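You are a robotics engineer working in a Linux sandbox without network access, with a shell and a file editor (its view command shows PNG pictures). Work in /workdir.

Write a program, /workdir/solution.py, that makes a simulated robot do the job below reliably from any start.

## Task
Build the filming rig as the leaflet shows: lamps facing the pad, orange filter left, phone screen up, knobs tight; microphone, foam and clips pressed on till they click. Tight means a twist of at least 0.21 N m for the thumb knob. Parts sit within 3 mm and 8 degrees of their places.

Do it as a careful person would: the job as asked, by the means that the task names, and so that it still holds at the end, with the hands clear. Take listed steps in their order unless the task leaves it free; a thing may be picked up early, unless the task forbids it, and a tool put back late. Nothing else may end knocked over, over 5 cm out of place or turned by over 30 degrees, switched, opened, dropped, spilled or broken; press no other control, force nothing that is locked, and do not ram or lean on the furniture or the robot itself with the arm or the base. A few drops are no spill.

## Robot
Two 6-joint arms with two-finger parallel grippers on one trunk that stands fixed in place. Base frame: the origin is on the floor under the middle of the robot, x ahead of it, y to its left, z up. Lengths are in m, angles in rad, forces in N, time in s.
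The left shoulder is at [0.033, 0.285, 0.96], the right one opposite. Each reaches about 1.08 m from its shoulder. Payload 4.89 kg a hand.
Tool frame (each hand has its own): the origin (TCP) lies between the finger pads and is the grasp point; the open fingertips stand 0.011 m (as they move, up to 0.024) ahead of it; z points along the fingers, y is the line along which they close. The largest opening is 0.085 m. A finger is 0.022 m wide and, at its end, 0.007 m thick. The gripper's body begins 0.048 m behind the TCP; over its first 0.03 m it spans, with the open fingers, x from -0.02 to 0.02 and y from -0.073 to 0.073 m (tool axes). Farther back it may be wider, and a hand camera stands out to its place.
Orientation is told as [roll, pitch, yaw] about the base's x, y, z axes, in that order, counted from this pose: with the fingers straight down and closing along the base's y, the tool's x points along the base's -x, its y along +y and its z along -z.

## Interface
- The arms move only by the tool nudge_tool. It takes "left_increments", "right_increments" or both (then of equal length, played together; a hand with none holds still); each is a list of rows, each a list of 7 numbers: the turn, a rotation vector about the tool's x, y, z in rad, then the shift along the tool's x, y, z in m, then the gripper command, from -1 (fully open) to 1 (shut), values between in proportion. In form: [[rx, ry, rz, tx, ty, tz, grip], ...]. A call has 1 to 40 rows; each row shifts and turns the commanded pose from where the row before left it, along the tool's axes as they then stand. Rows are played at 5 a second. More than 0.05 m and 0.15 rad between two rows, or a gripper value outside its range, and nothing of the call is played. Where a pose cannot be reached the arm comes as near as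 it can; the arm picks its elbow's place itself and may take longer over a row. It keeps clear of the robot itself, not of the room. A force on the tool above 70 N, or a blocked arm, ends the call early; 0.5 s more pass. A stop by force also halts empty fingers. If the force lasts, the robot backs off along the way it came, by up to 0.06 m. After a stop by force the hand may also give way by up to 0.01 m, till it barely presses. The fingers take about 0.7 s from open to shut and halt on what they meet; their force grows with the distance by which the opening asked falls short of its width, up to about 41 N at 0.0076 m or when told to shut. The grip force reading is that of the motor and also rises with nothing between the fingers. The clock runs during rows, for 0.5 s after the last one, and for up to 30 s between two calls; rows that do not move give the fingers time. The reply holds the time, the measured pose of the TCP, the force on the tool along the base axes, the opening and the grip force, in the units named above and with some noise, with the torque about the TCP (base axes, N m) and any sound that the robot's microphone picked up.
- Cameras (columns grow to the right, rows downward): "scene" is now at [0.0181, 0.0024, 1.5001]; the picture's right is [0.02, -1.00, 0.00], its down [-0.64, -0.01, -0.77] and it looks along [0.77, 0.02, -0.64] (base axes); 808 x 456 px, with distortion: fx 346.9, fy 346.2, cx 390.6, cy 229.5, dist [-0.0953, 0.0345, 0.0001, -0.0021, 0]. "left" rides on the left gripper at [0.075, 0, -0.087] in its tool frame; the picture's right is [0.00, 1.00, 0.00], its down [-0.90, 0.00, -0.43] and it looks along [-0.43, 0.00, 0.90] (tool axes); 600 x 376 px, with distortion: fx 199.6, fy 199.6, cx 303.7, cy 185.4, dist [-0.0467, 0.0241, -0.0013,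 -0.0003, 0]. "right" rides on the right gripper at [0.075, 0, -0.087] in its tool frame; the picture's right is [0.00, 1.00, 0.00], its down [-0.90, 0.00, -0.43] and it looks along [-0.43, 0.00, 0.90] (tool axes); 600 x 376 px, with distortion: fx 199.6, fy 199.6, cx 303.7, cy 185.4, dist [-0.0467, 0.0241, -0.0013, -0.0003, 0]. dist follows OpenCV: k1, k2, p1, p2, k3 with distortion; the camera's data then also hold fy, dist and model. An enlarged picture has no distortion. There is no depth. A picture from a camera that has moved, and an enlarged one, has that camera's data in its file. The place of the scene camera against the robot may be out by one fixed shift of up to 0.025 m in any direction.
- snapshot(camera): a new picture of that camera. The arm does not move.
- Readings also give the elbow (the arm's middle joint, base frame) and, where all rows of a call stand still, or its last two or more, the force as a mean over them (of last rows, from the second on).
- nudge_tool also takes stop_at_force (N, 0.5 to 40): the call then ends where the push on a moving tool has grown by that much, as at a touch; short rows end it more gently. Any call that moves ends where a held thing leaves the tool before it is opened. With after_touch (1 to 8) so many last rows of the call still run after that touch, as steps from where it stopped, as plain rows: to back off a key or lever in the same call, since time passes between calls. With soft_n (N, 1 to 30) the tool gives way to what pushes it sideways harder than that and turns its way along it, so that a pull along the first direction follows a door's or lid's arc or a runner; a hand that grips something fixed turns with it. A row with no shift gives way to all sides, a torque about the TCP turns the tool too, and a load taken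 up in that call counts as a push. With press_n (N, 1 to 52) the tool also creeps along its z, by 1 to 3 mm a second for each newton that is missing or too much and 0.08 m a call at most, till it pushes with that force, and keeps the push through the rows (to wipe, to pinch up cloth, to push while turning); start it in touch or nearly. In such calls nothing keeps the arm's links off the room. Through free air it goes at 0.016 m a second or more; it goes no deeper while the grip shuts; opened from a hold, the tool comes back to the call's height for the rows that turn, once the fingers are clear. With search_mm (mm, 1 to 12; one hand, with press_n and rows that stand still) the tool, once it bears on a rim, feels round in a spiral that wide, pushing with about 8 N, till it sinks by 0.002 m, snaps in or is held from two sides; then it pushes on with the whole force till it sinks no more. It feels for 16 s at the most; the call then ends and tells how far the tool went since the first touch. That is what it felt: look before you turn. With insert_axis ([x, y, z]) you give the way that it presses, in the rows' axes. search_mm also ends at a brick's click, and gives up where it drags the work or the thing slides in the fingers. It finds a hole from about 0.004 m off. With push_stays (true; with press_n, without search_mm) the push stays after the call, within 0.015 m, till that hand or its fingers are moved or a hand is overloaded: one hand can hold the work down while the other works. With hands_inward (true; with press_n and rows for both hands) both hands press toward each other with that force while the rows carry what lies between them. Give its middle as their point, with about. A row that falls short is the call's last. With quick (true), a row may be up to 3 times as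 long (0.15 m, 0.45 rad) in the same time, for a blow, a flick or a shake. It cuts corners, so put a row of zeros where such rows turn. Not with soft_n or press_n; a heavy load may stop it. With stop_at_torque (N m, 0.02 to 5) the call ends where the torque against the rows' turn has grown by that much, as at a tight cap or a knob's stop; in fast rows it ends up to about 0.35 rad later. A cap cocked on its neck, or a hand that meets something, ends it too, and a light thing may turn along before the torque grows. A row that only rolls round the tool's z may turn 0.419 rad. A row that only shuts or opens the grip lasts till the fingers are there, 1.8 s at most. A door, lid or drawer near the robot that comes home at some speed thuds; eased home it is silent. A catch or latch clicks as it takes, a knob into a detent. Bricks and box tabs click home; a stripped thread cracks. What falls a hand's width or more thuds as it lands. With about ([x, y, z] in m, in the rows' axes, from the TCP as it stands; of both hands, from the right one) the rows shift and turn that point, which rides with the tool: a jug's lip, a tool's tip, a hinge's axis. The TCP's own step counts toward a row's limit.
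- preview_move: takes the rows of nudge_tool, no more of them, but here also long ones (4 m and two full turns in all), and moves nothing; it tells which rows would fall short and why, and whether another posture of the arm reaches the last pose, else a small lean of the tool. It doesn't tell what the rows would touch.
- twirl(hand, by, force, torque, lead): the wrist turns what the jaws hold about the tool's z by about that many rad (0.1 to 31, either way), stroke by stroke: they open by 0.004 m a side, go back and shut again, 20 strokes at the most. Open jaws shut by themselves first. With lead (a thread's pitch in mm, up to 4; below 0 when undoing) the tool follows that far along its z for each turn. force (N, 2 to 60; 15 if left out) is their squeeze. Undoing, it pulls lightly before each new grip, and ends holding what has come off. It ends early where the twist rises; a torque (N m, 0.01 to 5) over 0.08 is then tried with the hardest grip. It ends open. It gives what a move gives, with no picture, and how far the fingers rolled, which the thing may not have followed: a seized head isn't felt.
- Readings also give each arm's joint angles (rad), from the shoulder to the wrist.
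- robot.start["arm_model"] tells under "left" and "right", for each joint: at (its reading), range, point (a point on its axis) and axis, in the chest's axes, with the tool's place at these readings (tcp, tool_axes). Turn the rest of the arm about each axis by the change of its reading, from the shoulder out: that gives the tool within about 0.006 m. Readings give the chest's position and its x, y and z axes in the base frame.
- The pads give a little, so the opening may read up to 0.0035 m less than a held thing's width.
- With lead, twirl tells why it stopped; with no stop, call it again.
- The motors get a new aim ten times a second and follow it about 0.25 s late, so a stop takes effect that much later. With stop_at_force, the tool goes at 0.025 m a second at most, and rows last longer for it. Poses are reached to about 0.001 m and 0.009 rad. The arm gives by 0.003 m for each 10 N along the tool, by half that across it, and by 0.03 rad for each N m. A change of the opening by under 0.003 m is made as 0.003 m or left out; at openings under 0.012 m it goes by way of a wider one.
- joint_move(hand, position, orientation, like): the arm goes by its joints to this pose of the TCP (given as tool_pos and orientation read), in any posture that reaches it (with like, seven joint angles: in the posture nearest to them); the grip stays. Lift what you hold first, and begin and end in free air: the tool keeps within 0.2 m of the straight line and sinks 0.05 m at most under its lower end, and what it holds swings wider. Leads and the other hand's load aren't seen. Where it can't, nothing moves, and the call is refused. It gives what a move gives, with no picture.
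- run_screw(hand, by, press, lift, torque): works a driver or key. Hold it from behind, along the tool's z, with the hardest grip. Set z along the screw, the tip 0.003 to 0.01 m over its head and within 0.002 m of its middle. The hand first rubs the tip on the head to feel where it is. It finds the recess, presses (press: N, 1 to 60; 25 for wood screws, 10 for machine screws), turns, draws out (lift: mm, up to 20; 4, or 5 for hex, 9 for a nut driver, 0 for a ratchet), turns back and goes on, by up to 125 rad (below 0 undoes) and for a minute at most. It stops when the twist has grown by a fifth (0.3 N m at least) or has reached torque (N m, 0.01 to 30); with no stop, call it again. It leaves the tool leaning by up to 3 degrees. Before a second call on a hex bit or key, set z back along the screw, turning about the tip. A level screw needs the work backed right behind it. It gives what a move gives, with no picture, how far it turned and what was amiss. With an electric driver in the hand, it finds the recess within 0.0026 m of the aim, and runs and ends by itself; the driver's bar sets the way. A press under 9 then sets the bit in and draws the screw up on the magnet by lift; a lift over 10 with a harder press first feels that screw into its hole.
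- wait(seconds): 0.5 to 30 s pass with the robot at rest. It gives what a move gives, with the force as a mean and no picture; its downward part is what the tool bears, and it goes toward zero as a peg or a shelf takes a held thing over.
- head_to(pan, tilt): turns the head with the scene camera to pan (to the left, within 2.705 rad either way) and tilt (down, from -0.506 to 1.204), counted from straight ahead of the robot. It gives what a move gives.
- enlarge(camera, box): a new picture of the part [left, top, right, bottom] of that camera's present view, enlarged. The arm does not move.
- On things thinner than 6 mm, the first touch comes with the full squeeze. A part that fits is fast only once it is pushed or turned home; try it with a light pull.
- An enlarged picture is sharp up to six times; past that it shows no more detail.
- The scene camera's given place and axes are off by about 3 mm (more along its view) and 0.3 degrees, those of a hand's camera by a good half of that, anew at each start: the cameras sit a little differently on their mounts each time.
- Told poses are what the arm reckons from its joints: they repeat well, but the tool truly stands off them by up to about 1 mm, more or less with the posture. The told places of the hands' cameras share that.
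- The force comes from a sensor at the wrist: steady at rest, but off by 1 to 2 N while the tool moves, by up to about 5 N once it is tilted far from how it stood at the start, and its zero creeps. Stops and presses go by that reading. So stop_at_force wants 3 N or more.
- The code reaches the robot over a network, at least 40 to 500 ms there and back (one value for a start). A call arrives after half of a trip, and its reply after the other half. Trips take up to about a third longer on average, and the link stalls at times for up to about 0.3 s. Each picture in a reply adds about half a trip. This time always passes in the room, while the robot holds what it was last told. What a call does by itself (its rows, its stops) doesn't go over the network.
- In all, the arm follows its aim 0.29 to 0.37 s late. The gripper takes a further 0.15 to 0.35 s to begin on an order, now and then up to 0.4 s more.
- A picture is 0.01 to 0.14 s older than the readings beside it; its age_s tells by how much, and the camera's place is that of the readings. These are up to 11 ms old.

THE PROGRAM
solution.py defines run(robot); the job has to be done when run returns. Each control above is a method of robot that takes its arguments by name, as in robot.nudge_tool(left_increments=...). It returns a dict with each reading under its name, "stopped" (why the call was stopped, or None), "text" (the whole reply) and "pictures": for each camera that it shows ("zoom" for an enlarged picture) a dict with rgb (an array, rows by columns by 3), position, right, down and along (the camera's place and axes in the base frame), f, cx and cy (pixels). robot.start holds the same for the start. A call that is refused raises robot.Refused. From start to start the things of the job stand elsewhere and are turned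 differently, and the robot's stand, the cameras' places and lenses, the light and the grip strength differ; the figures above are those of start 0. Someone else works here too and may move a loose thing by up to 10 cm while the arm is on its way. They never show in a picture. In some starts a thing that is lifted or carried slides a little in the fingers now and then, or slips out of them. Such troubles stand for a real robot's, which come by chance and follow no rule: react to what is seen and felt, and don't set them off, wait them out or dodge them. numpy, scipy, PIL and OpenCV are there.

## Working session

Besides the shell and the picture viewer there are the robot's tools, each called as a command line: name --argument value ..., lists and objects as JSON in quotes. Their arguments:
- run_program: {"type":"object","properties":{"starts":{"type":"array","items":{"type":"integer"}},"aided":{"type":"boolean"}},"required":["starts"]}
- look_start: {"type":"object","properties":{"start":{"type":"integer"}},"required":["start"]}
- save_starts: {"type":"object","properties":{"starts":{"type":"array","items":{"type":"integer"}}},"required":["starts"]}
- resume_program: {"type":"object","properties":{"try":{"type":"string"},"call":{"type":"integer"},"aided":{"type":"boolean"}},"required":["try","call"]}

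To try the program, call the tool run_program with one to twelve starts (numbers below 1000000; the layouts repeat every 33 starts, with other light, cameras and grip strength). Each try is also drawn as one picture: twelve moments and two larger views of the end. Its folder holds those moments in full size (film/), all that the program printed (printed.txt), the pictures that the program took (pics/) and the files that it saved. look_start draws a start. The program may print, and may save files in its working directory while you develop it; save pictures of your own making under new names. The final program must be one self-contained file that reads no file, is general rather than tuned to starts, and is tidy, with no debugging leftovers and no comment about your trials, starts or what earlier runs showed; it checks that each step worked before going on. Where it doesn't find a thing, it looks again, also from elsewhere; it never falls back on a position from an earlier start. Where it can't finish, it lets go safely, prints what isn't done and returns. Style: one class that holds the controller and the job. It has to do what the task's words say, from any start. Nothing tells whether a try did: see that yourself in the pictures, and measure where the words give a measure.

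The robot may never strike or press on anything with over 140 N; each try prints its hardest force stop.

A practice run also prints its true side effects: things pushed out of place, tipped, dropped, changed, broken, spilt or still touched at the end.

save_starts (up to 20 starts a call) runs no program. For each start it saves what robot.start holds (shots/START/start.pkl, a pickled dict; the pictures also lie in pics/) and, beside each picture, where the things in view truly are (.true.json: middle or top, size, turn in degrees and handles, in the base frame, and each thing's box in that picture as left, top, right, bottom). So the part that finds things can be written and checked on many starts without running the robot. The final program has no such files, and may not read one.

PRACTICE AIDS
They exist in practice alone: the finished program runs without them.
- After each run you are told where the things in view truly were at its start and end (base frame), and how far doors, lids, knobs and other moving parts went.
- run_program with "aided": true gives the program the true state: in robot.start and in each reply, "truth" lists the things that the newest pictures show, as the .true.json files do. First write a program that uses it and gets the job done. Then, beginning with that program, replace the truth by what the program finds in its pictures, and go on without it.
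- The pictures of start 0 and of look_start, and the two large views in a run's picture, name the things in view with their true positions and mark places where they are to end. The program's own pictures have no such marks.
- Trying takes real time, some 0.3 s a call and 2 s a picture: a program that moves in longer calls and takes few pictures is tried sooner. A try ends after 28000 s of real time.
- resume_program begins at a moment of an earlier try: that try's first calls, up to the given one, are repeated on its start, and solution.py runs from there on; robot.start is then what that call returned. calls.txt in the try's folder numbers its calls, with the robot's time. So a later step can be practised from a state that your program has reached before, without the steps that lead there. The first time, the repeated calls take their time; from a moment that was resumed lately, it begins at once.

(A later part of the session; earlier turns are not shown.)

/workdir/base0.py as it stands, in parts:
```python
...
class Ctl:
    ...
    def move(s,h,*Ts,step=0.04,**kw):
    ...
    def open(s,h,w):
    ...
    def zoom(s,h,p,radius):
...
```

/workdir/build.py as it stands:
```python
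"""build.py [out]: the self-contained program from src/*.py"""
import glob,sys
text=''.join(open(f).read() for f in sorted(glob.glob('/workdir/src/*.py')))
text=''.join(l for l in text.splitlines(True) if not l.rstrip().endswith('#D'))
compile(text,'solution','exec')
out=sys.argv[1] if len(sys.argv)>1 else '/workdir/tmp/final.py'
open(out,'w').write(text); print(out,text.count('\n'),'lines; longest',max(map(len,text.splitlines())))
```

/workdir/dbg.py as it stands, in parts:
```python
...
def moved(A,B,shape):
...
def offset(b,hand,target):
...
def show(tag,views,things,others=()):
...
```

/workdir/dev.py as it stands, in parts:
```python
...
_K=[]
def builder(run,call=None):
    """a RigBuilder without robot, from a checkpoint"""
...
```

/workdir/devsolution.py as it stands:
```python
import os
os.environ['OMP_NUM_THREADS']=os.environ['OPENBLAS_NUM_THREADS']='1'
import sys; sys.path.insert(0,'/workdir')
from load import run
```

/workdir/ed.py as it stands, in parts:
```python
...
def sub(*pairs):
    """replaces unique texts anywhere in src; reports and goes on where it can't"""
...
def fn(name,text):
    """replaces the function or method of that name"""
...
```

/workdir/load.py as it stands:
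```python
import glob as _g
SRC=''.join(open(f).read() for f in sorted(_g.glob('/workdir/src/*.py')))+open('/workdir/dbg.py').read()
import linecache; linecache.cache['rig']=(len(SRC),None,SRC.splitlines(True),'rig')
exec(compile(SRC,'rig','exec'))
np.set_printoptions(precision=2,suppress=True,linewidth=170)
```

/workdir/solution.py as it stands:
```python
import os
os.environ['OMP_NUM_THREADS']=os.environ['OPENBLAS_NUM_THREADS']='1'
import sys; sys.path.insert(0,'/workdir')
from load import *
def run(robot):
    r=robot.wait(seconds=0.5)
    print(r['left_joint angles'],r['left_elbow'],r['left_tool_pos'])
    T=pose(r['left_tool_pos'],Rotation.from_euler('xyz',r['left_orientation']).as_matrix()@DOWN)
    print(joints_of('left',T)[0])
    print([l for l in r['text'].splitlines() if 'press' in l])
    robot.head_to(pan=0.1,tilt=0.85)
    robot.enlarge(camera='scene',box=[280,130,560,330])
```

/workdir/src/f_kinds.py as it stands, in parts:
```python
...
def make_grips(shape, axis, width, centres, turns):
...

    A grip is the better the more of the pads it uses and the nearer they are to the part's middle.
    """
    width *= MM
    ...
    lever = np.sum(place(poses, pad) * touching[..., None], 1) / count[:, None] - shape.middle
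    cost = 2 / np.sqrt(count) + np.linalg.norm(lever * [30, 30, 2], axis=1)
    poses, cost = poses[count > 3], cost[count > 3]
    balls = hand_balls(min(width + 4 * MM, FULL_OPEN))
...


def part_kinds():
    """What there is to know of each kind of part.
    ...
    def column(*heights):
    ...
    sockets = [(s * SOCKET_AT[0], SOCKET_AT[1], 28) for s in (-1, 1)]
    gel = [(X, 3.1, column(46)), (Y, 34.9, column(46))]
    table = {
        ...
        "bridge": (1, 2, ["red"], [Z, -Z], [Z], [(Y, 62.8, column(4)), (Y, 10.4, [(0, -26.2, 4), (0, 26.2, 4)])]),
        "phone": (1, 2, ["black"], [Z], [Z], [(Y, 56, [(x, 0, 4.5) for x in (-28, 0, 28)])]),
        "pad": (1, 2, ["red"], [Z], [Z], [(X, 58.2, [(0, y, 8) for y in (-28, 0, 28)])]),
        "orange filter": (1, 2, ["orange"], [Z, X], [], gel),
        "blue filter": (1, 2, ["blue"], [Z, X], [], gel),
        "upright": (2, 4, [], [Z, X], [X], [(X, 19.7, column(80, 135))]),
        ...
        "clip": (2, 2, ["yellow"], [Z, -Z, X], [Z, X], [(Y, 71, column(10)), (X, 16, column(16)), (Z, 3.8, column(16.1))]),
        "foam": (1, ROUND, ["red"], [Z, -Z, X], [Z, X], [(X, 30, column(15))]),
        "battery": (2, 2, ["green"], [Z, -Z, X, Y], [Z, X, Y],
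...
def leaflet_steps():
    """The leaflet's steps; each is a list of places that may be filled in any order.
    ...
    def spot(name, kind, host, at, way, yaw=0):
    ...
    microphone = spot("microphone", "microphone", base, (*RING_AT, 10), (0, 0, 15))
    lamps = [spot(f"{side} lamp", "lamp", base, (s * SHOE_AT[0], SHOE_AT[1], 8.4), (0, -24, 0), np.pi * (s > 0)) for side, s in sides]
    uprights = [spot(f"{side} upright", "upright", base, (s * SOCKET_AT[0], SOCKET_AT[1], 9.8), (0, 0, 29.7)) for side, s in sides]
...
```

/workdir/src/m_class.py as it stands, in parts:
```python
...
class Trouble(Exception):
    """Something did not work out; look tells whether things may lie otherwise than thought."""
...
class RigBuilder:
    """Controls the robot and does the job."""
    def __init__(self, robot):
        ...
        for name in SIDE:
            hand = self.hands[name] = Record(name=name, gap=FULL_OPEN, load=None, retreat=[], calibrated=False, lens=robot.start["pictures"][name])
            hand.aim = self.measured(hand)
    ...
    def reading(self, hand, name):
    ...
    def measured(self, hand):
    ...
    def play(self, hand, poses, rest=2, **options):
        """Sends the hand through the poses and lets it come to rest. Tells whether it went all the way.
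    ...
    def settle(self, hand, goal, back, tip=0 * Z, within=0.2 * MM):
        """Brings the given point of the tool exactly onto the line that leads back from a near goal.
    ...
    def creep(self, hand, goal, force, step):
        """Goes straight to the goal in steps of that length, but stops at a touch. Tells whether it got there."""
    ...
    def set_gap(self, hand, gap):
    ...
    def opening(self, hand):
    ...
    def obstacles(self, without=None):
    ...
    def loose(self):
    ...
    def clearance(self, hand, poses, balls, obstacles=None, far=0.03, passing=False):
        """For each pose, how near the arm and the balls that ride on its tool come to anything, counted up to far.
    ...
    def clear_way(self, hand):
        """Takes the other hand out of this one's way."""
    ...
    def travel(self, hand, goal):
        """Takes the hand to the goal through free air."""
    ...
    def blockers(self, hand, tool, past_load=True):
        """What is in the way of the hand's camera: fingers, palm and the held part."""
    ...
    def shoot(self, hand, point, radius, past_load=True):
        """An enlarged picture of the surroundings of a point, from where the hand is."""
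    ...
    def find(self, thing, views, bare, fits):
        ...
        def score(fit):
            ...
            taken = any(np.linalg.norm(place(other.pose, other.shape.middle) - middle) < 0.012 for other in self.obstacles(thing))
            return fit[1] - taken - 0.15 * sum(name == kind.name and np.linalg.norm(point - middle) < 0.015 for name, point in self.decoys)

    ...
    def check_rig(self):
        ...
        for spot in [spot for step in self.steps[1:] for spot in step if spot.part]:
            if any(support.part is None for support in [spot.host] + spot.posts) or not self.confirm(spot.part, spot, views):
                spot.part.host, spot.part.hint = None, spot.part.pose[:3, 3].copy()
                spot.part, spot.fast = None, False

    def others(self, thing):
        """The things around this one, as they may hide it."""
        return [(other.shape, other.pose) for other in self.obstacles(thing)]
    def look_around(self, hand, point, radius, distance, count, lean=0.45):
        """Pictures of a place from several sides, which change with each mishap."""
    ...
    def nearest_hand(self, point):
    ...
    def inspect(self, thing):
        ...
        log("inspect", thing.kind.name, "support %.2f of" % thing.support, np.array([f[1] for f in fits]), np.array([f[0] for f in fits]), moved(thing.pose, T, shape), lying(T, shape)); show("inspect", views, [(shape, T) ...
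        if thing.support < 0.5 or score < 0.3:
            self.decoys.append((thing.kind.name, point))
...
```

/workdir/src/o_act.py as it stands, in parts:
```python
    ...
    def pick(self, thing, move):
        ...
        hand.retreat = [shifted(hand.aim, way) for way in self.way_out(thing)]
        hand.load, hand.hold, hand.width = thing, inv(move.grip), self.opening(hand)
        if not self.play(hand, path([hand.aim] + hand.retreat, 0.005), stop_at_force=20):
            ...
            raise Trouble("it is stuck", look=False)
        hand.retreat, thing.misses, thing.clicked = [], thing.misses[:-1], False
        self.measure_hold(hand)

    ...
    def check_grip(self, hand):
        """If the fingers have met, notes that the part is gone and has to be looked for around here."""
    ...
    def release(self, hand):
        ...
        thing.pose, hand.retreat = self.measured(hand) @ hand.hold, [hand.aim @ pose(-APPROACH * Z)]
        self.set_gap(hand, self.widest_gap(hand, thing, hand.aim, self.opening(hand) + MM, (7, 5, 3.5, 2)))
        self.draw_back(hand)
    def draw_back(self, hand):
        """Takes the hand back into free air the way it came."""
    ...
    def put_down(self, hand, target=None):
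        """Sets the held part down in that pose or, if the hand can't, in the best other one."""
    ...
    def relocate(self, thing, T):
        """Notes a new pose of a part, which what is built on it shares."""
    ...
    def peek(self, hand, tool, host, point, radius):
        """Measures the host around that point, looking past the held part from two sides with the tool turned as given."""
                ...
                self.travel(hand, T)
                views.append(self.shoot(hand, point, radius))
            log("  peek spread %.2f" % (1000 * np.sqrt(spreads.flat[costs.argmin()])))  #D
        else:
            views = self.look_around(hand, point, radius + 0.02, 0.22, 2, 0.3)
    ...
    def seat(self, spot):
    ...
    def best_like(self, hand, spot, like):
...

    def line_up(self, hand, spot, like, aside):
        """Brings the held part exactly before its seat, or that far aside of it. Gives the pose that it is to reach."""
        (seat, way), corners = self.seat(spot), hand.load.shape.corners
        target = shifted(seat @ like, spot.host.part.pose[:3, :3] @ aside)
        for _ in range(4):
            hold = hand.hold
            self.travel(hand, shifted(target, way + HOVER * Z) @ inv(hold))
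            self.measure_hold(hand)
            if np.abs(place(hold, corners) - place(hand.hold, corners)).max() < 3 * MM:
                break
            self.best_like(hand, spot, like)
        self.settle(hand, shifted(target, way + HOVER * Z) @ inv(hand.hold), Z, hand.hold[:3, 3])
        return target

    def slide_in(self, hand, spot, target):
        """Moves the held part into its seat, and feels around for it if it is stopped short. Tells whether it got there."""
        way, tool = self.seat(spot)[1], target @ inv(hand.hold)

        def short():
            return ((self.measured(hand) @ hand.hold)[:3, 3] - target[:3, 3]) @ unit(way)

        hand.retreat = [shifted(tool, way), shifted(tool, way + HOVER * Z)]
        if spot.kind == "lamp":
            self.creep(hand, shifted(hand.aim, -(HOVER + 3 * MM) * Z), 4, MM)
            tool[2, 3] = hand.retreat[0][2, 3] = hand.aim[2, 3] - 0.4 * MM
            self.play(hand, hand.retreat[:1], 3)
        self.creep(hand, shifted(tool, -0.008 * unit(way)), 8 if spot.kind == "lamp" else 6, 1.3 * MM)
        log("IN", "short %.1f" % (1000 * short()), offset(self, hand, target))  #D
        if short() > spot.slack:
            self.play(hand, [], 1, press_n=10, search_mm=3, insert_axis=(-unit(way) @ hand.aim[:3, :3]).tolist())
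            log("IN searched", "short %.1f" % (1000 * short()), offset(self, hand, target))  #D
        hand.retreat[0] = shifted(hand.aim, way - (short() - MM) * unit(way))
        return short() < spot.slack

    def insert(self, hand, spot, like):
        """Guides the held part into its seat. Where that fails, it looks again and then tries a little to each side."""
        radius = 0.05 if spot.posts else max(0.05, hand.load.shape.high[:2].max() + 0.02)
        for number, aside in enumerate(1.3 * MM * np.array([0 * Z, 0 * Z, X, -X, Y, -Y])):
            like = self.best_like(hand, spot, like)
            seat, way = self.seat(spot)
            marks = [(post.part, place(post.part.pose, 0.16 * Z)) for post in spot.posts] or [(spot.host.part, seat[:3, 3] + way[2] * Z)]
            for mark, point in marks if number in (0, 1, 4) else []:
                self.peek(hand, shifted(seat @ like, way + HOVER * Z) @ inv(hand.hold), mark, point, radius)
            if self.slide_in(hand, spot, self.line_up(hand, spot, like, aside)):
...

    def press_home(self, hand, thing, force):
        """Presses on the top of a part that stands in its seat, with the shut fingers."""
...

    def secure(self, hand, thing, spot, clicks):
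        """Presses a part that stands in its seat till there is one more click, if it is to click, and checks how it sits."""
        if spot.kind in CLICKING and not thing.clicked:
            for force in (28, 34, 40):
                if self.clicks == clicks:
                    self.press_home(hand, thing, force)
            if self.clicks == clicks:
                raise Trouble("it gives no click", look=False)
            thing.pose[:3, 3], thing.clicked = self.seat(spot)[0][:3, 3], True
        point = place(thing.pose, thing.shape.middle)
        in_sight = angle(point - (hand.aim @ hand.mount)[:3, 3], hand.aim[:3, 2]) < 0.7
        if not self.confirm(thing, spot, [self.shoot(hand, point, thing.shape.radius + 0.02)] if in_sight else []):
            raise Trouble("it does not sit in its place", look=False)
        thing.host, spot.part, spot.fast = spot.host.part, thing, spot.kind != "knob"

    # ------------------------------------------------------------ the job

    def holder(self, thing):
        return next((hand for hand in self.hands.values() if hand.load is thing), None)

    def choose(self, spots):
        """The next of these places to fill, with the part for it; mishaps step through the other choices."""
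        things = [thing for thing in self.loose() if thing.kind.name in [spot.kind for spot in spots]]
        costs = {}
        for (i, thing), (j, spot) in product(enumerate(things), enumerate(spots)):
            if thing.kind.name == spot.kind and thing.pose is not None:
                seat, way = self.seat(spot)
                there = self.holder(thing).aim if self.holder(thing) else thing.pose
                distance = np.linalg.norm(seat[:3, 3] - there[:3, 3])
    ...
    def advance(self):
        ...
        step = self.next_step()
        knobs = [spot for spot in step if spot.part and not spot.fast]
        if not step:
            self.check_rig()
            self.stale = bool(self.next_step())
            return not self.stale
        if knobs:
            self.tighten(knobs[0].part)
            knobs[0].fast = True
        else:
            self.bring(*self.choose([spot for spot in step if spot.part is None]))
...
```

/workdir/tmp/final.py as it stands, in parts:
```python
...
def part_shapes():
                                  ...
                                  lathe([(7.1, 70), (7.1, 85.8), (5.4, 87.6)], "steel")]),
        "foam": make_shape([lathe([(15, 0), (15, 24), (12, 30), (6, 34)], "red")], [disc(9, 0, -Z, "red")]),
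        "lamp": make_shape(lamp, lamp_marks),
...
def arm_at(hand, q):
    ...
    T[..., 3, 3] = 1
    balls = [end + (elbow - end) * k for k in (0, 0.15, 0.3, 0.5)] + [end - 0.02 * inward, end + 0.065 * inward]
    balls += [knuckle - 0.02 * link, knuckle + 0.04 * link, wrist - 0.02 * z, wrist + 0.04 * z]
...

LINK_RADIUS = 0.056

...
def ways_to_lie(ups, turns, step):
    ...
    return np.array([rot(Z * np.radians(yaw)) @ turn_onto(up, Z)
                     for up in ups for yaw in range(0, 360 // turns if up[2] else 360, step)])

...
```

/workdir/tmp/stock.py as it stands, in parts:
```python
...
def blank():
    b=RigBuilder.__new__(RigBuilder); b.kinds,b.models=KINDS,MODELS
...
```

resume_program --try "022_start11" --call 192

```text
start 11: the program ran to its end; ended at 474 s after 3 calls; force stops 0; side effects: rig base is still touched; rig lamp0 is still touched; picture: runs/023_start11/film.png
truly, at the start (base frame, m): rig base middle [0.758, 0.042, 0.76], turned 9.0 degrees; linen stage pad middle [0.87, 0.382, 0.754], turned -85.0 degrees; shoe lamp middle [0.62, 0.168, 0.756], turned 56.0 degrees; lamp battery middle [0.686, 0.196, 0.745], turned -162.0 degrees; orange lamp filter middle [0.748, 0.359, 0.774], turned -87.0 degrees; rig upright middle [0.907, 0.282, 0.834], turned -87.0 degrees; shoe lamp middle [0.69, -0.177, 0.772], turned 93.0 degrees; lamp battery middle [0.614, -0.395, 0.759], turned -29.0 degrees; blue lamp filter middle [0.745, -0.23, 0.774], turned -90.0 degrees; rig upright middle [0.9, -0.145, 0.834], turned -90.0 degrees; phone bridge middle [0.839, 0.464, 0.761], turned -10.0 degrees; phone middle [0.73, -0.335, 0.76], turned 0.0 degrees; microphone middle [0.89, -0.335, 0.792], turned -90.0 degrees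; foam windshield middle [0.843, -0.373, 0.765], turned 172.0 degrees; thumb knob middle [0.771, 0.252, 0.757], turned -142.0 degrees; phone clip middle [0.857, 0.263, 0.753], turned -154.0 degrees
truly, at the end (base frame, m): rig base middle [0.758, 0.042, 0.76], turned 9.0 degrees; linen stage pad middle [0.759, 0.032, 0.756], turned -171.0 degrees; shoe lamp middle [0.854, -0.019, 0.78], turned -171.0 degrees; lamp battery middle [0.686, 0.196, 0.745], turned -162.0 degrees; orange lamp filter middle [0.748, 0.359, 0.774], turned -87.0 degrees; rig upright middle [0.907, 0.282, 0.834], turned -87.0 degrees; shoe lamp middle [0.682, -0.02, 0.774], turned 9.0 degrees; lamp battery middle [0.614, -0.395, 0.759], turned -29.0 degrees; blue lamp filter middle [0.745, -0.23, 0.774], turned -90.0 degrees; rig upright middle [0.9, -0.145, 0.834], turned -90.0 degrees; phone bridge middle [0.839, 0.464, 0.761], turned -10.0 degrees; phone middle [0.73, -0.335, 0.76], turned 0.0 degrees; microphone middle [0.802, 0.114, 0.794], turned 124.0 degrees; foam windshield middle [0.802, 0.114, 0.837], turned 74.0 degrees; thumb knob middle [0.771, 0.252, 0.757], turned -142.0 degrees; phone clip middle [0.857, 0.263, 0.753], turned -154.0 degrees
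[0.51, 1.187, 0.0, 1.164, 3.311, 2.138, -2.773] [0.4009, 0.2219, 1.119] [0.8408, -0.0208, 0.8102]
[ 0.51  1.18  1.17  3.31  1.   -2.77]
['hardest press of base, trunk or arm so far: 47 N']
```

```bash
cd /workdir && cp devsolution.py solution.py; ls runs/023_start11/pics runs/023_start11/film | tail -18 | tr '\n' ' '; python - <<'E'
import cv2,glob
f=cv2.imread('/workdir/runs/023_start11/film.png'); print(f.shape)
z=cv2.imread(sorted(glob.glob('/workdir/runs/023_start11/pics/*zoom.png'))[-1]); print(z.shape)
h=f.shape[0]; low=f[int(h*0.58):]
low=cv2.resize(low,None,fx=1500/low.shape[1],fy=1500/low.shape[1])
import numpy as np
z=cv2.resize(z,(700,int(700*z.shape[0]/z.shape[1]))); pad=np.zeros((z.shape[0],1500,3),np.uint8); pad[:,:700]=z
cv2.imwrite('/workdir/tmp/m.png',np.vstack([low,pad]))
E
```

```text
runs/023_start11/film: 00_0s.png 01_27s.png 02_51s.png 03_84s.png 04_136s.png 05_166s.png 06_200s.png 07_239s.png 08_280s.png 09_354s.png 10_416s.png 11_474s.png  runs/023_start11/pics: 230_zoom.json 230_zoom.png (1000, 1280, 3)
(455, 808, 3)
```

View /workdir/tmp/m.png

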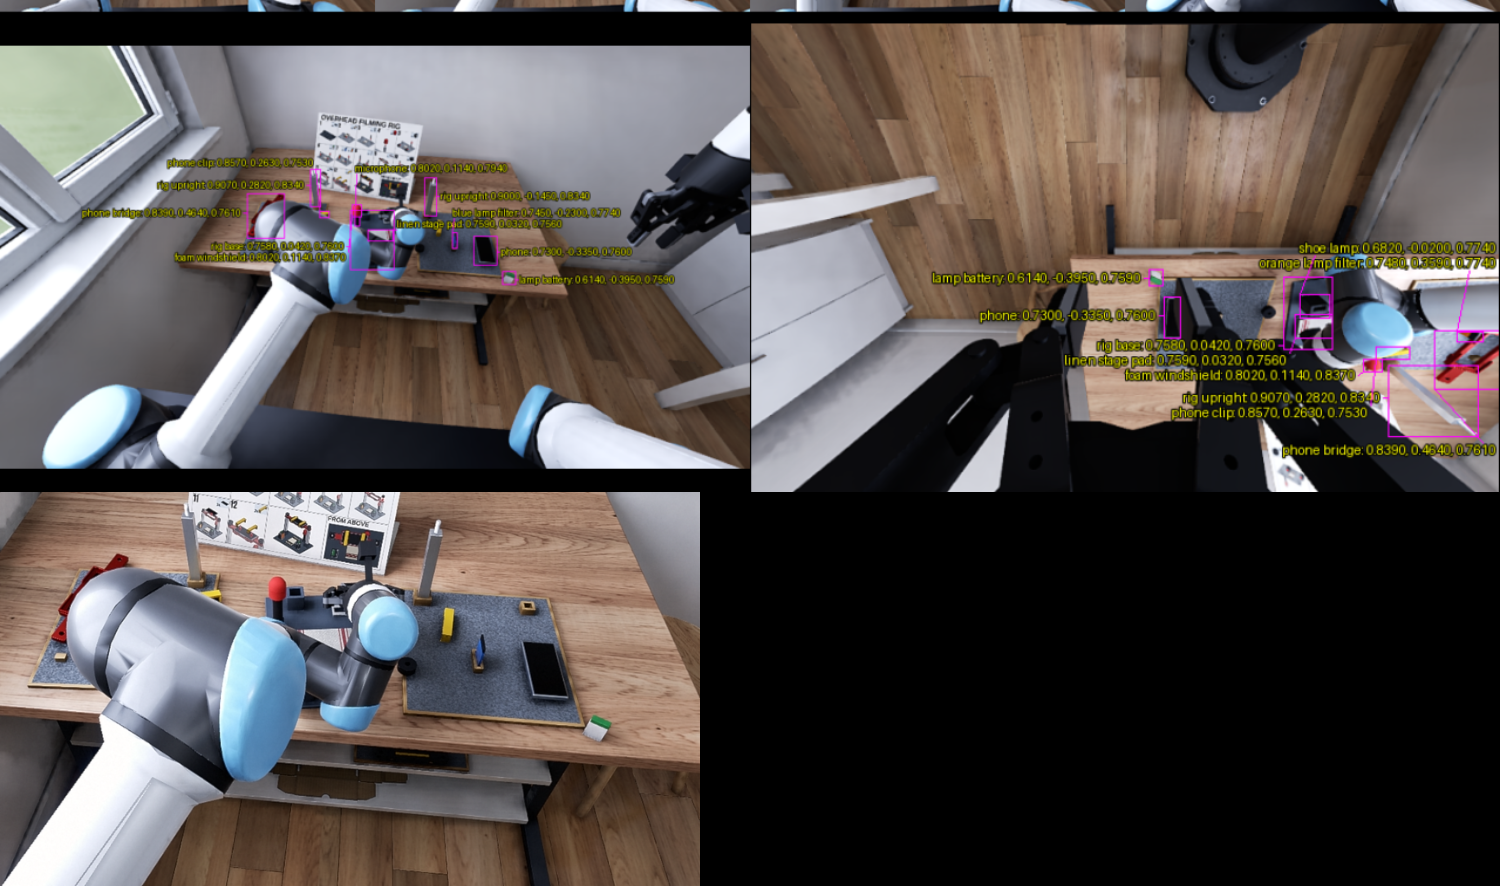

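```bash
cd /workdir && cat ed.py && cat > tmp/e.py <<'E'
import sys; sys.path.insert(0,'/workdir')
from ed import *
# arm
sub('end - 0.02 * inward, end + 0.065 * inward]','end - 0.03 * inward, end + 0.06 * inward]','LINK_RADIUS = 0.056','LINK_RADIUS = 0.068')
# foam
sub('[disc(9, 0, -Z, "red")]','[disc(9, 0, -Z, "red"), disc(7.2, 1.5, -Z, "hole")]',
    '["red"], [Z, -Z, X], [Z, X], [(X, 30, column(15))]','["red"], [Z, -Z, X, rot(0.4 * Y) @ -Z], [Z, X], [(X, 30, column(15))]',
    '360 // turns if up[2] else 360','360 // turns if abs(up[2]) > 0.99 else 360')
# grips
sub('''    A grip is the better the more of the pads it uses and the nearer they are to the part's middle.
''','''    A grip is the better the more of the pads it uses, the deeper it is and the nearer it is to the part's middle.
''','''    cost = 2 / np.sqrt(count) + np.linalg.norm(lever * [30, 30, 2], axis=1)
''','''    depth = np.max((tip - pad[:, 2]) * touching, 1)
    cost = 2 / np.sqrt(count) + np.linalg.norm(lever * [30, 30, 2], axis=1) + 40 * np.maximum(0.016 - depth, 0)
''','gel = [(X, 3.1, column(46)), (Y, 34.9, column(46))]','gel = [(Y, 34.9, column(32, 39, 46))]',
 '["orange"], [Z, X], [], gel','["orange"], [Z, X], [X], gel','["blue"], [Z, X], [], gel','["blue"], [Z, X], [X], gel',
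 '[(x, 0, 4.5) for x in (-28, 0, 28)]','[(x, 0, 4.5) for x in (-48, -24, 0, 24, 48)]',
 '[(0, y, 8) for y in (-28, 0, 28)]','[(0, y, 7.5) for y in (-28, 0, 28)]',
 '(0, -24, 0), np.pi','(0, -27, 0), np.pi')
# hold
sub('clicked=False)','pressed=False)','load=None, retreat=[],','load=None, views=[], retreat=[],',
 'hand.load, hand.hold, hand.width = thing, inv(move.grip), self.opening(hand)','hand.load, hand.hold, hand.width, hand.views = thing, inv(move.grip), move.width, []',
 'hand.retreat, thing.misses, thing.clicked =','hand.retreat, thing.misses, thing.pressed =',
 'self.opening(hand) + MM, (7, 5, 3.5, 2))','max(self.opening(hand) + MM, hand.width), (7, 5, 3.5, 2))')
fn('measure_hold','''    def note_hold(self, hand, view):
        """Keeps a picture of the held part, in the tool's frame."""
        hand.views.append(Record(**{**vars(view), "pose": hand.mount, "blockers": self.blockers(hand, np.eye(4), False)}))

    def measure_hold(self, hand):
        """Finds how the part sits in the hand, which is in free air. Tells whether it has stayed as it was.

        It may have slid and turned between the pads. If not, the earlier pictures with their other backgrounds count too.
        """
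        self.check_grip(hand)
        shape, soft, gap = hand.load.shape, hand.load.kind.name == "foam", self.opening(hand)
        if soft:
            across = hand.hold[1, :3]
            shape = make_shape([(shape.corners + np.outer(shape.corners @ across, across) * (gap / hand.width - 1), "red")])
        self.note_hold(hand, self.shoot(hand, place(hand.aim @ hand.hold, shape.middle), shape.radius + 0.012, past_load=False))
        newest, pads = hand.views[-1:], (tip_reach(gap) - 0.006) * Z

        def fitted(T, views, sigma):
            return refine(shape, T, views, sigma, pivot=place(inv(T), pads))

        steady = fitted(hand.hold, hand.views[-5:], [0.0012, 0.0005, 0.0012, 0.012, 0.02, 0.012])[0]
        T, support = steady, fitted(steady, newest, [1e-4] * 3 + [1e-3] * 3)[1]
        seen = [support]  #D
        for spread, enough in (([0.004, 0, 0.004, 0.03, 0.1, 0], 0.9), ([0.012, 0.001, 0.012, 0.15, 0.5, 0.15], 0.6)):
            if support < enough:
                fits = [fitted(guess, newest, [0.0015, 0.0005, 0.0015, 0.03, 0.04, 0.02])
                        for guess in (T, *wander(shape, hand.hold, newest, pose(pads), spread))]
                T, support = max([(T, support + 0.1)] + fits, key=lambda fit: fit[1])
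                seen += [fit[1] for fit in fits]  #D
        log("hold", np.array([support] + seen), moved(hand.hold, T, shape), "open %.1f" % (1000 * gap), len(hand.views), "" if T is steady else "SLID"); show("hold", newest, [(shape, T)])  #D
        if soft and support < 0.7:
            self.set_gap(hand, 0)
            self.check_grip(hand)
        stayed = T is steady and np.abs(place(T, shape.corners) - place(hand.hold, shape.corners)).max() < 3 * MM
        hand.hold, hand.views = T, hand.views if stayed else newest
        return stayed
''')
sub('''                views.append(self.shoot(hand, point, radius))
''','''                views.append(self.shoot(hand, point, radius))
                self.note_hold(hand, views[-1])
''')
fn('line_up','''    def line_up(self, hand, spot, like, aside):
        """Measures the seat and the held part and brings the part exactly before its seat, or that far aside of it.

        Gives the pose that it is to reach.
        """
        radius = 0.05 if spot.posts else max(0.05, hand.load.shape.high[:2].max() + 0.02)
        for _ in range(3):
            like, (seat, way) = self.best_like(hand, spot, like), self.seat(spot)
            marks = [(post.part, place(post.part.pose, 0.16 * Z)) for post in spot.posts]
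            for mark, point in marks or [(spot.host.part, seat[:3, 3] + way[2] * Z)]:
                self.peek(hand, shifted(seat @ like, way + HOVER * Z) @ inv(hand.hold), mark, point, radius)
            target = shifted(self.seat(spot)[0] @ like, spot.host.part.pose[:3, :3] @ aside)
            self.travel(hand, shifted(target, way + HOVER * Z) @ inv(hand.hold))
            if self.measure_hold(hand):
                break
        target = target @ inv(like) @ self.best_like(hand, spot, like)
        goal = shifted(target, way + HOVER * Z) @ inv(hand.hold)
        if np.abs(goal - hand.aim).max() > 0.03:
            self.travel(hand, goal)
        self.settle(hand, goal, Z, hand.hold[:3, 3])
        return target
''')
fn('slide_in','''    def slide_in(self, hand, spot, target):
        """Moves the held part into its seat, and feels around for it if it is stopped at the mouth. Tells whether it got in."""
        way, tool, lamp = self.seat(spot)[1], target @ inv(hand.hold), spot.kind == "lamp"
        slack = spot.slack if lamp else max(spot.slack, 0.3 * way[2])

        def short():
            return ((self.measured(hand) @ hand.hold)[:3, 3] - target[:3, 3]) @ unit(way)

        hand.retreat, hand.views = [shifted(tool, way), shifted(tool, way + HOVER * Z)], []
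        if lamp:
            touched = not self.creep(hand, shifted(hand.aim, -(HOVER + 4 * MM) * Z), 4, MM) and self.reply["stopped"]
            log("DOWN", bool(touched), offset(self, hand, target))  #D
            if not touched or self.measured(hand)[2, 3] > tool[2, 3] + 3 * MM:
                del hand.retreat[0]
                return False
            tool[2, 3] = hand.retreat[0][2, 3] = hand.aim[2, 3] - 0.4 * MM
            self.play(hand, hand.retreat[:1], 3)
        self.creep(hand, shifted(tool, -0.008 * unit(way)), 8 if lamp else 6, 1.3 * MM)
        log("IN", "short %.1f" % (1000 * short()), offset(self, hand, target))  #D
        if short() > slack:
            self.play(hand, [], 1, press_n=10, search_mm=3, insert_axis=(-unit(way) @ hand.aim[:3, :3]).tolist())
            log("IN searched", "short %.1f" % (1000 * short()), offset(self, hand, target))  #D
            if spot.host.kind == "lamp":
                spot.host.fast = spot.host.part.pressed = False
        hand.retreat[0] = shifted(hand.aim, way - (short() - MM) * unit(way))
        return -0.012 < short() < slack
''')
fn('insert','''    def insert(self, hand, spot, like):
        """Guides the held part into its seat. Where that fails, it measures anew, and then tries a little to each side."""
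        for aside in 1.3 * MM * np.array([0 * Z, 0 * Z, X, -X, Y, -Y]):
            if self.slide_in(hand, spot, self.line_up(hand, spot, like, aside)):
                return
            self.draw_back(hand)
        self.put_down(hand)
        raise Trouble("it does not go in", look=False)
''')
fn('push','''    def push(self, hand, force, out=Z):
        """Presses against that direction with that force, and eases off again."""
        self.creep(hand, shifted(hand.aim, -force * 0.7 * MM * out), force, MM)
        log("PUSHED", force, self.reading(hand, "ft_force"))  #D
        self.play(hand, line(hand.aim, self.measured(hand), 0.003))
''')
fn('press_home','''    def press_home(self, thing, spot, force):
        """Presses a part that stands in its seat further in, with the shut fingers of the hand that can do it more upright."""
        out, balls = unit(self.seat(spot)[1]), hand_balls(0)
        point = place(thing.pose, thing.shape.high * Z) if out[2] > 0.5 else place(thing.pose, 0.022 * Z) + 0.031 * out
        hands = sorted(self.hands.values(), key=lambda hand: np.linalg.norm(hand.aim[:3, 3] - point))
        for tilt, hand in product(np.radians([0, 15, -15, 30, -30, 45, -45]), hands):
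            tools = np.array([pose(point, rot(yaw * Z) @ rot(tilt * Y) @ DOWN) @ pose(-tip_reach(0) * Z - 0.008 * np.sign(tilt) * X)
                              for yaw in np.radians(np.arange(0, 360, 15))])
            tools = tools[reach_room(hand.name, shifted(tools, 0.015 * out)) > 0.002]
            tools = tools[np.minimum(self.clearance(hand, tools, balls, self.obstacles(thing)),
                                     self.clearance(hand, shifted(tools, 0.004 * out), balls)) > 2 * MM]
            if len(tools):
                break
        else:
            raise Trouble("the fingers can't get at it")
        tool = tools[np.abs(tools - hand.aim).sum((1, 2)).argmin()]
        self.clear_way(hand)
        self.set_gap(hand, 0)
        self.travel(hand, shifted(tool, 0.015 * out))
        hand.retreat = [hand.aim, shifted(hand.aim, 0.015 * Z)]
        self.creep(hand, shifted(tool, -0.015 * out), 5, 1.3 * MM)
        self.push(hand, force, out)
        log("PRESSED", spot.name, 1000 * (self.measured(hand) - tool)[:3, 3] @ out)  #D
        self.draw_back(hand)
        self.relocate(thing, shifted(thing.pose, -(self.misfit(spot, thing, thing.pose)[0] @ out) * out))
''')
fn('in_seat','''    def in_seat(self, thing, spot, views, within):
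        """Whether the views show the part that near to its seat; None if it is hidden. A lamp may have slid along its shoe."""
        T, support = refine(thing.shape, thing.pose, views, [0.001, 0.001, 0.002, 0.02, 0.02, 0.02], self.others(thing))
        (shift, turn), out = self.misfit(spot, thing, T), unit(self.seat(spot)[1])
        log("RESULT", spot.name, len(views), "%.2f" % support, 1000 * shift, "%.1f deg" % np.degrees(turn)); show("result", views, [(thing.shape, T)], self.others(thing))  #D
        if support < 0.45:
            return None if support == 0 else False
        self.relocate(thing, T)
        if spot.kind == "lamp" and shift @ out > (4 * MM if thing.pressed else 1.8 * MM):
            spot.fast, shift = False, shift - min(shift @ out, 0.01) * out
        return np.linalg.norm(shift) < within and turn < 40 * within
''')
fn('confirm','''    def confirm(self, thing, spot, views, within):
        """Whether the part sits in its place, as far as can be seen; if the views leave a doubt, it is looked at closely."""
        if self.in_seat(thing, spot, views, within):
            return True
        host, point, radius = spot.host.part, place(thing.pose, thing.shape.middle), thing.shape.radius
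        views = self.look_around(self.nearest_hand(point), point, radius + 0.03, max(0.19, 2 * radius), 3)
        T, support = refine(host.shape, host.pose, views, [0.002, 0.002, 0.001, 0.006, 0.006, 0.01], self.others(host))
        if support > 0.45:
            self.relocate(host, T)
        return self.in_seat(thing, spot, views, within) in (True, None)
''')
fn('secure','''    def secure(self, hand, thing, spot, clicks):
        """Presses a part that stands in its seat till there is one more click, if it is to click, and checks how it sits."""
        if spot.kind in CLICKING and not thing.pressed:
            for force in (28, 34, 40):
                if self.clicks == clicks:
                    self.press_home(thing, spot, force)
            if self.clicks == clicks:
                raise Trouble("it gives no click", look=False)
            thing.pose[:3, 3], thing.pressed = self.seat(spot)[0][:3, 3], True
        point = place(thing.pose, thing.shape.middle)
        in_sight = angle(point - (hand.aim @ hand.mount)[:3, 3], hand.aim[:3, 2]) < 0.7
        spot.fast = spot.kind != "knob"
        try:
            if self.confirm(thing, spot, [self.shoot(hand, point, thing.shape.radius + 0.02)] if in_sight else [], 2.6 * MM):
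                thing.host, spot.part = spot.host.part, thing
        finally:
            spot.fast &= spot.part is thing
        if spot.part is None:
            raise Trouble("it does not sit in its place", look=False)

    def fasten(self, spot):
        """Tightens a knob that is on its stud, or pushes a lamp back to the end of its shoe."""
        if spot.kind == "knob":
            self.tighten(spot.part)
        else:
            self.press_home(spot.part, spot, 7)
        spot.fast = spot.part.pressed = True
''')
sub('''        knobs = [spot for spot in step if spot.part and not spot.fast]
''','''        slack = [spot for spot in step if spot.part and not spot.fast]
''','''        if knobs:
            self.tighten(knobs[0].part)
            knobs[0].fast = True
''','''        if slack:
            self.fasten(slack[0])
''','''            self.stale = bool(self.next_step())
            return not self.stale
''','''            self.stale = bool(self.loose())
            return not self.next_step()
''','self.confirm(spot.part, spot, views):','self.confirm(spot.part, spot, views, 4.5 * MM):',
'thing.support < 0.5 or score < 0.3:','thing.support < 0.5 or score < 0.45 - 0.03 * self.mishaps:',
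'''            return fit[1] - taken - 0.15''','''            return fit[1] - taken - (middle[0] < self.front - 0.025) - 0.15''')
E
python tmp/e.py && python build.py; ls *.py tmp/*.py | tr '\n' ' '; cat plantest.py | head -40
```

```text
import re,glob
def _where(test):
    hits=[p for p in sorted(glob.glob('/workdir/src/*.py')) if test(open(p).read())]
    return hits[0] if len(hits)==1 else None
def sub(*pairs):
    """replaces unique texts anywhere in src; reports and goes on where it can't"""
    for a,b in zip(pairs[::2],pairs[1::2]):
        p=_where(lambda s:a in s)
        if not p or open(p).read().count(a)!=1: print('!! NOT REPLACED:',a[:150]); continue
        s=open(p).read(); open(p,'w').write(s.replace(a,b))
def fn(name,text):
    """replaces the function or method of that name"""
    pat=r'(?m)^( *)def '+name+r'\('; p=_where(lambda s:re.search(pat,s))
    if not p: print('!! NO FUNCTION',name); return
    s=open(p).read(); m=re.search(pat,s)
    e=re.search(r'\n\n+(?= {0,%d}\S)'%len(m[1]),s[m.end():])
    end=m.end()+e.start() if e else len(s.rstrip('\n'))
    open(p,'w').write(s[:m.start()]+text.strip('\n')+s[end:] if text.strip() else s[:m.start()]+s[end:].lstrip('\n'))
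/workdir/tmp/final.py 2046 lines; longest 174
base0.py build.py caltest.py dbg.py dev.py devsolution.py ed.py findtest.py load.py measure.py mont.py padfit.py plantest.py showfit.py sm.py solution.py tmp/a.py tmp/ana.py tmp/basetest.py tmp/bundle.py tmp/e.py tmp/final.py tmp/foam.py tmp/holds.py tmp/holdtest.py tmp/inerr.py tmp/prof.py tmp/rec.py tmp/stock.py tmp/t.py tones.py tri.py util.py from findtest import *
from itertools import permutations
def fixfoam(b,s):
    for t in b.things:
        if t.kind.name=='foam' and t.pose[2,2]<-.8 and [x for x in truth(s) if x['kind']=='foam'][0]['tilt']<60:
            c=place(t.pose,t.shape.middle); t.pose=resting(t.shape,(t.pose[:3,:3]@rot(X*np.pi))[None],c,MAT)[0]
def desc(b,t,m):
    a,c=t.pose@m.grip,m.target@m.grip
    return '%s%d/%d%s'%(m.hand.name[0].upper(),np.degrees(angle(a[:3,2],-Z)),np.degrees(angle(c[:3,2],-Z)),'' if m.last else '>')
if __name__=='__main__':
  for s in map(int,sys.argv[1:]):
    b=world(s); fixfoam(b,s); steps=leaflet_steps(); steps[0][0].part=b.base; txt=[]; t0=time.time()
    for step in steps[1:]:
        for sp in sorted(step,key=lambda sp:-(sp.host.part.pose@sp.at)[1,3]):
            t=max([t for t in b.things if t.kind.name==sp.kind and not t.fitted],key=lambda t:t.pose[1,3])
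            H=sp.host.part.pose; goal=H@sp.at; way=H[:3,:3]@sp.way; d=''
            for k in range(4):
                c,m=b.plan(t,goal,way)
                if c>2: c,m=b.plan(t,goal,way,b.parking(t))
                if m is None: d+='FAIL'; break
                d+=desc(b,t,m); t.pose=m.target
                if m.last: break
            t.pose=goal; t.fitted=True; sp.part=t; txt.append('%s %s'%(sp.kind[:3],d))
    print(s,'%.0fs'%(time.time()-t0),(b.base.pose[:2,3]*100).round(),np.degrees(np.arctan2(b.base.pose[1,0],b.base.pose[0,0])).round(),' '.join(txt),flush=True)
```

```bash
cd /workdir && cat > tmp/e.py <<'E'
import sys; sys.path.insert(0,'/workdir')
from ed import *
sub('''        if spot.kind == "lamp" and shift @ out > (4 * MM if thing.pressed else 1.8 * MM):
            spot.fast, shift = False, shift - min(shift @ out, 0.01) * out
        return np.linalg.norm(shift) < within and turn < 40 * within
''','''        shift -= np.clip(shift @ out, 0, 0.01) * out * (spot.kind == "lamp")
        return np.linalg.norm(shift) < within and turn < 40 * within

    def slid_out(self, spot):
        """Whether the part of that place is a lamp that has left the end of its shoe."""
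        out = self.misfit(spot, spot.part, spot.part.pose)[0] @ unit(self.seat(spot)[1])
        return spot.kind == "lamp" and out > (4 * MM if spot.part.pressed else 1.8 * MM)
''','''        spot.fast = spot.kind != "knob"
        try:
            if self.confirm(thing, spot, [self.shoot(hand, point, thing.shape.radius + 0.02)] if in_sight else [], 2.6 * MM):
                thing.host, spot.part = spot.host.part, thing
        finally:
            spot.fast &= spot.part is thing
        if spot.part is None:
            raise Trouble("it does not sit in its place", look=False)
''','''        if not self.confirm(thing, spot, [self.shoot(hand, point, thing.shape.radius + 0.02)] if in_sight else [], 2.6 * MM):
            raise Trouble("it does not sit in its place", look=False)
        thing.host, spot.part = spot.host.part, thing
        spot.fast = spot.kind != "knob" and not self.slid_out(spot)
''','''                spot.part, spot.fast = None, False
''','''                spot.part, spot.fast = None, False
            elif self.slid_out(spot):
                spot.fast = False
''')
E
python tmp/e.py; cat tmp/stock.py; ls data; cat > plantest.py <<'E'
"""plantest.py RUN..: plans the whole job offline from the first checkpoints of these runs"""
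from dev import *
def desc(t,m):
    a,c=t.pose@m.grip,m.target@m.grip
    return '%s%d/%d%s'%(m.hand.name[0].upper(),np.degrees(angle(a[:3,2],-Z)),np.degrees(angle(c[:3,2],-Z)),'' if m.last else '>')
def whole(b):
    txt=[]
    for step in b.steps[1:]:
        while any(sp.part is None for sp in step):
            try: t,sp=b.choose([sp for sp in step if sp.part is None])
            except Trouble: txt.append('LOST '+step[0].kind); return txt
            goal,way=b.seat(sp); d=''
            for k in range(4):
                c,m=b.plan(t,goal,way)
                if c>2: c,m=b.plan(t,goal,way,b.parking(t,t.kind.stands))
                if m is None: d+='FAIL'; break
                d+=desc(t,m); t.pose=m.target
                if m.last: break
            t.pose=goal; t.host=sp.host.part; sp.part=t; sp.fast=True
            if d not in('L0/0','R0/0'): txt.append('%s %s'%(sp.kind[:3],d))
    return txt
if __name__=='__main__':
  for s in sys.argv[1:]:
    t0=time.time(); b=builder(s,60); txt=whole(b)
    print(s,'%.0fs'%(time.time()-t0),' '.join(txt),flush=True)
E
export OMP_NUM_THREADS=1; (python plantest.py 022_start11 022_start26 022_start3 020_start1 & python plantest.py 022_start0 022_start7 022_start29 020_start2; wait)
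```

```text
"""stock.py NAME..: first survey offline (NAME = run or sN)"""
from rec import *
from holds import ov,sheet
from findtest import KINDS,MODELS
import load
def blank():
    b=RigBuilder.__new__(RigBuilder); b.kinds,b.models=KINDS,MODELS
    b.things=[Record(kind=k,shape=k.shape,pose=None,support=0.0,host=None,hint=None,misses=[],clicked=False) for k in KINDS.values() for _ in range(k.count)]
    b.fixtures=[]; b.steps=leaflet_steps(); b.base=None; b.surveys=1; b.decoys=[]; b.mishaps=0
    b.hands={n:Record(name=n,gap=FULL_OPEN,load=None,aim=PARKED[n]) for n in SIDE}; b.opening=lambda h:h.gap
    return b
def get(name):
    if name[0]=='s':
        d=pickle.load(open(f'/workdir/data/{name}.pkl','rb')); M={}
        for h in SIDE:
            v=view_of(d[h]['pics'][0]); T,_=refine(FX['fingertips'],v.tool,[v],[.0025]*3+[.004]*3); M[h]=inv(T)@v.pose
        V=[view_of(v,v['tool']@M['right' if i<9 else 'left']) for i,v in enumerate(d['survey'])]
        return int(name[1:]),V,None
    f=sorted(glob.glob(f'/workdir/runs/{name}/ov/*survey.pkl'))[0]
    return int(name.split('start')[1]),views_of(Record(file=f,held=None))[0],views_of(Record(file=f.replace('survey','base'),held=None))[0]
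def full_truth(s):
    f=f'/workdir/data/truth{s%33}.json'
    return json.load(open(f)) if os.path.exists(f) else truth(s)
def report(s,things):
    tr=full_truth(s); txt=[]
    for th in things:
        kind,T=th.kind.name,th.pose; m=[t for t in tr if t['kind']==kind]
        if T is None: txt.append(kind+' NONE'); continue
        c=place(T,th.shape.middle); tilt=np.degrees(angle(T[:3,2],Z))
        t=min(m,key=lambda t:np.linalg.norm(c-t['centre'])) if m else None; e=np.linalg.norm(c-t['centre'])*1000 if m else 999
        if len(m)<th.kind.count and e>50: txt.append('%s ?(%.0f %.0f %.2f)'%(kind,*(c[:2]*1000),th.support)); continue
        dy=(np.degrees(np.arctan2(T[1,0],T[0,0]))-t['yaw']+90)%180-90 if kind in('battery','clip','bridge','pad','phone') else (np.degrees(np.arctan2(T[1,0],T[0,0]))-t['yaw']+180)%360-180 if kind in('lamp','base') else 0
        if e>6 or abs(tilt-t['tilt'])>12 or abs(dy)>8 and t['tilt']<45: txt.append('%s %.2f [!! e%.0f tilt %.0f/%d dy %.0f]'%(kind,th.support,e,tilt,t['tilt'],dy))
        elif th.support<.55: txt.append('%s ok %.2f'%(kind,th.support))
    return ', '.join(txt)
def stock(name):
    s,V,B=get(name); b=blank(); b.survey=lambda:V; b.look_around=lambda *a:B or showing(V,b.things[0].shape,b.things[0].pose)
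    L=[]; load.log=lambda *a:L.append(a)
    t=time.time(); b.take_stock(); print("   ",*["%s:%s"%(a[1][:3],a[2]) for a in L if a[0]=="  recheck"],*["%s%s"%(n[1][:3],np.round(a[1],2)) for a,n in zip(L,L[1:]) if a[0]=="  shares" and (not len(a[1]) or max(a[1])<.6)])
    for th in b.things:
        if th.pose is not None: th.support=refine(th.shape,th.pose,showing(V,th.shape,th.pose),[.002]*3+[.03]*3,b.others(th))[1]
    print(name,'%.0fs'%(time.time()-t),report(s,b.things),flush=True); return b,V
if __name__=='__main__':
    for name in sys.argv[1:]:
        try: stock(name)
        except Exception as e: print(name,'EXC',traceback.format_exc()[-300:])
f0.pkl
f10.pkl
f11.pkl
f13.pkl
f15.pkl
f19.pkl
f21.pkl
f23.pkl
f26.pkl
f29.pkl
f4.pkl
f7.pkl
s0.pkl
s10.pkl
s11.pkl
s13.pkl
s15.pkl
s19.pkl
s21.pkl
s23.pkl
s26.pkl
s29.pkl
s4.pkl
s7.pkl
022_start11 5s LOST pad
022_start26 0s LOST pad
022_start3 0s LOST pad
022_start0 5s LOST pad
022_start7 0s LOST pad
022_start29 0s LOST padTraceback (most recent call last):
  File "/workdir/plantest.py", line 24, in <module>
    t0=time.time(); b=builder(s,60); txt=whole(b)
                                         ~~~~~^^^
  File "/workdir/plantest.py", line 10, in whole
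    try: t,sp=b.choose([sp for sp in step if sp.part is None])
              ~~~~~~~~^^^^^^^^^^^^^^^^^^^^^^^^^^^^^^^^^^^^^^^^
  File "rig", line 1973, in choose
    costs[i, j] = distance + (-9 if self.holder(thing) or distance < 0.01 else min(self.plan(thing, seat, way)[0], 3))
                                                                                   ~~~~~~~~~^^^^^^^^^^^^^^^^^^
  File "rig", line 1529, in plan
    for name, tool in thing.misses:
                      ^^^^^^^^^^^^
AttributeError: 'types.SimpleNamespace' object has no attribute 'misses'
Traceback (most recent call last):
  File "/workdir/plantest.py", line 24, in <module>
    t0=time.time(); b=builder(s,60); txt=whole(b)
                                         ~~~~~^^^
  File "/workdir/plantest.py", line 10, in whole
    try: t,sp=b.choose([sp for sp in step if sp.part is None])
              ~~~~~~~~^^^^^^^^^^^^^^^^^^^^^^^^^^^^^^^^^^^^^^^^
  File "rig", line 1973, in choose
    costs[i, j] = distance + (-9 if self.holder(thing) or distance < 0.01 else min(self.plan(thing, seat, way)[0], 3))
                                                                                   ~~~~~~~~~^^^^^^^^^^^^^^^^^^
  File "rig", line 1529, in plan
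    for name, tool in thing.misses:
                      ^^^^^^^^^^^^
AttributeError: 'types.SimpleNamespace' object has no attribute 'misses'
```

```bash
cd /workdir/tmp && sed -i 's/clicked=False/pressed=False/' stock.py && cat > mkworld.py <<'E'
from stock import *
for name in sys.argv[1:]:
    b,V=stock(name); s=int(name[1:] if name[0]=='s' else name.split('start')[1])
    pickle.dump(dict(poses=[t.pose for t in b.things],fix=[f.pose for f in b.fixtures],**{k:getattr(b,k) for k in('middle','front','wall','area')}),open(f'/workdir/data/w{s}.pkl','wb'))
E
cat >> ../dev.py <<'E'

def world(s):
    """a RigBuilder without robot after the first survey of that layout"""
    if not _K: _K.extend([part_kinds(),fixture_shapes()])
    d=pickle.load(open(f'/workdir/data/w{s}.pkl','rb')); b=RigBuilder.__new__(RigBuilder); b.kinds,b.models=_K
    b.things=[Record(kind=k,shape=k.shape,pose=None,support=0.0,host=None,hint=None,misses=[],pressed=False) for k in b.kinds.values() for _ in range(k.count)]
    for t,T in zip(b.things,d.pop('poses')): t.pose=T
    b.fixtures=[Record(shape=b.models[n],pose=T) for n,T in zip(('left tray','right tray','leaflet'),d.pop('fix'))]; vars(b).update(d)
    b.steps=leaflet_steps(); b.base=b.steps[0][0].part=b.things[0]; b.steps[0][0].fast=True; b.decoys=[]; b.mishaps=0
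    b.hands={n:Record(name=n,gap=FULL_OPEN,load=None,aim=PARKED[n]) for n in SIDE}; b.opening=lambda h:h.gap
    return b
E
sed -i 's/b=builder(s,60)/b=world(s)/' ../plantest.py
export OMP_NUM_THREADS=1; (python mkworld.py s4 s10 s13 s15 s19 s21 s23 022_start0 2>&1 | grep -v "^    " & python mkworld.py 022_start11 022_start26 022_start3 022_start7 022_start29 020_start1 020_start2 2>&1 | grep -v "^    "; wait)
```

```text
022_start11 35s clip ?(829 -187 0.93), knob ?(715 -113 0.68)
022_start26 33s bridge 0.86 [!! e7 tilt 0/0 dy -0], clip ?(821 -174 0.91), knob ?(869 -53 0.91)
022_start3 30s clip ?(638 -331 0.92), knob ?(725 -190 0.82)
022_start7 39s clip ?(865 -236 0.95), knob ?(728 -169 0.88)
022_start29 39s clip ?(676 -113 0.84), knob ?(801 -104 0.59)
020_start1 31s clip ?(881 -173 0.87), knob ?(805 -188 0.71)
020_start2 30s clip ?(666 -107 0.85), knob ?(766 -130 0.68)
s4 35s clip ?(732 -145 0.65), knob ?(830 -140 0.95)
s10 28s clip ?(842 -190 0.99), knob ?(794 -150 0.88)
s13 26s clip 0.88 [!! e8 tilt 0/0 dy -0], clip ?(628 -356 0.82), knob ?(770 -281 0.70)
s15 24s bridge 0.96 [!! e8 tilt 180/0 dy 0], clip ?(847 -78 0.98), knob ?(761 -60 0.94)
s19 35s clip ?(895 -194 0.97), knob ?(818 -21 0.93)
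s21 29s clip ?(796 -303 0.80), knob ?(717 -277 0.73)
s23 30s clip ?(824 -202 0.80), knob ?(761 -137 0.64)
022_start0 38s clip ?(883 -200 0.96), clip 0.72 [!! e7 tilt 173/148 dy 0], knob ?(815 -125 0.93)
```

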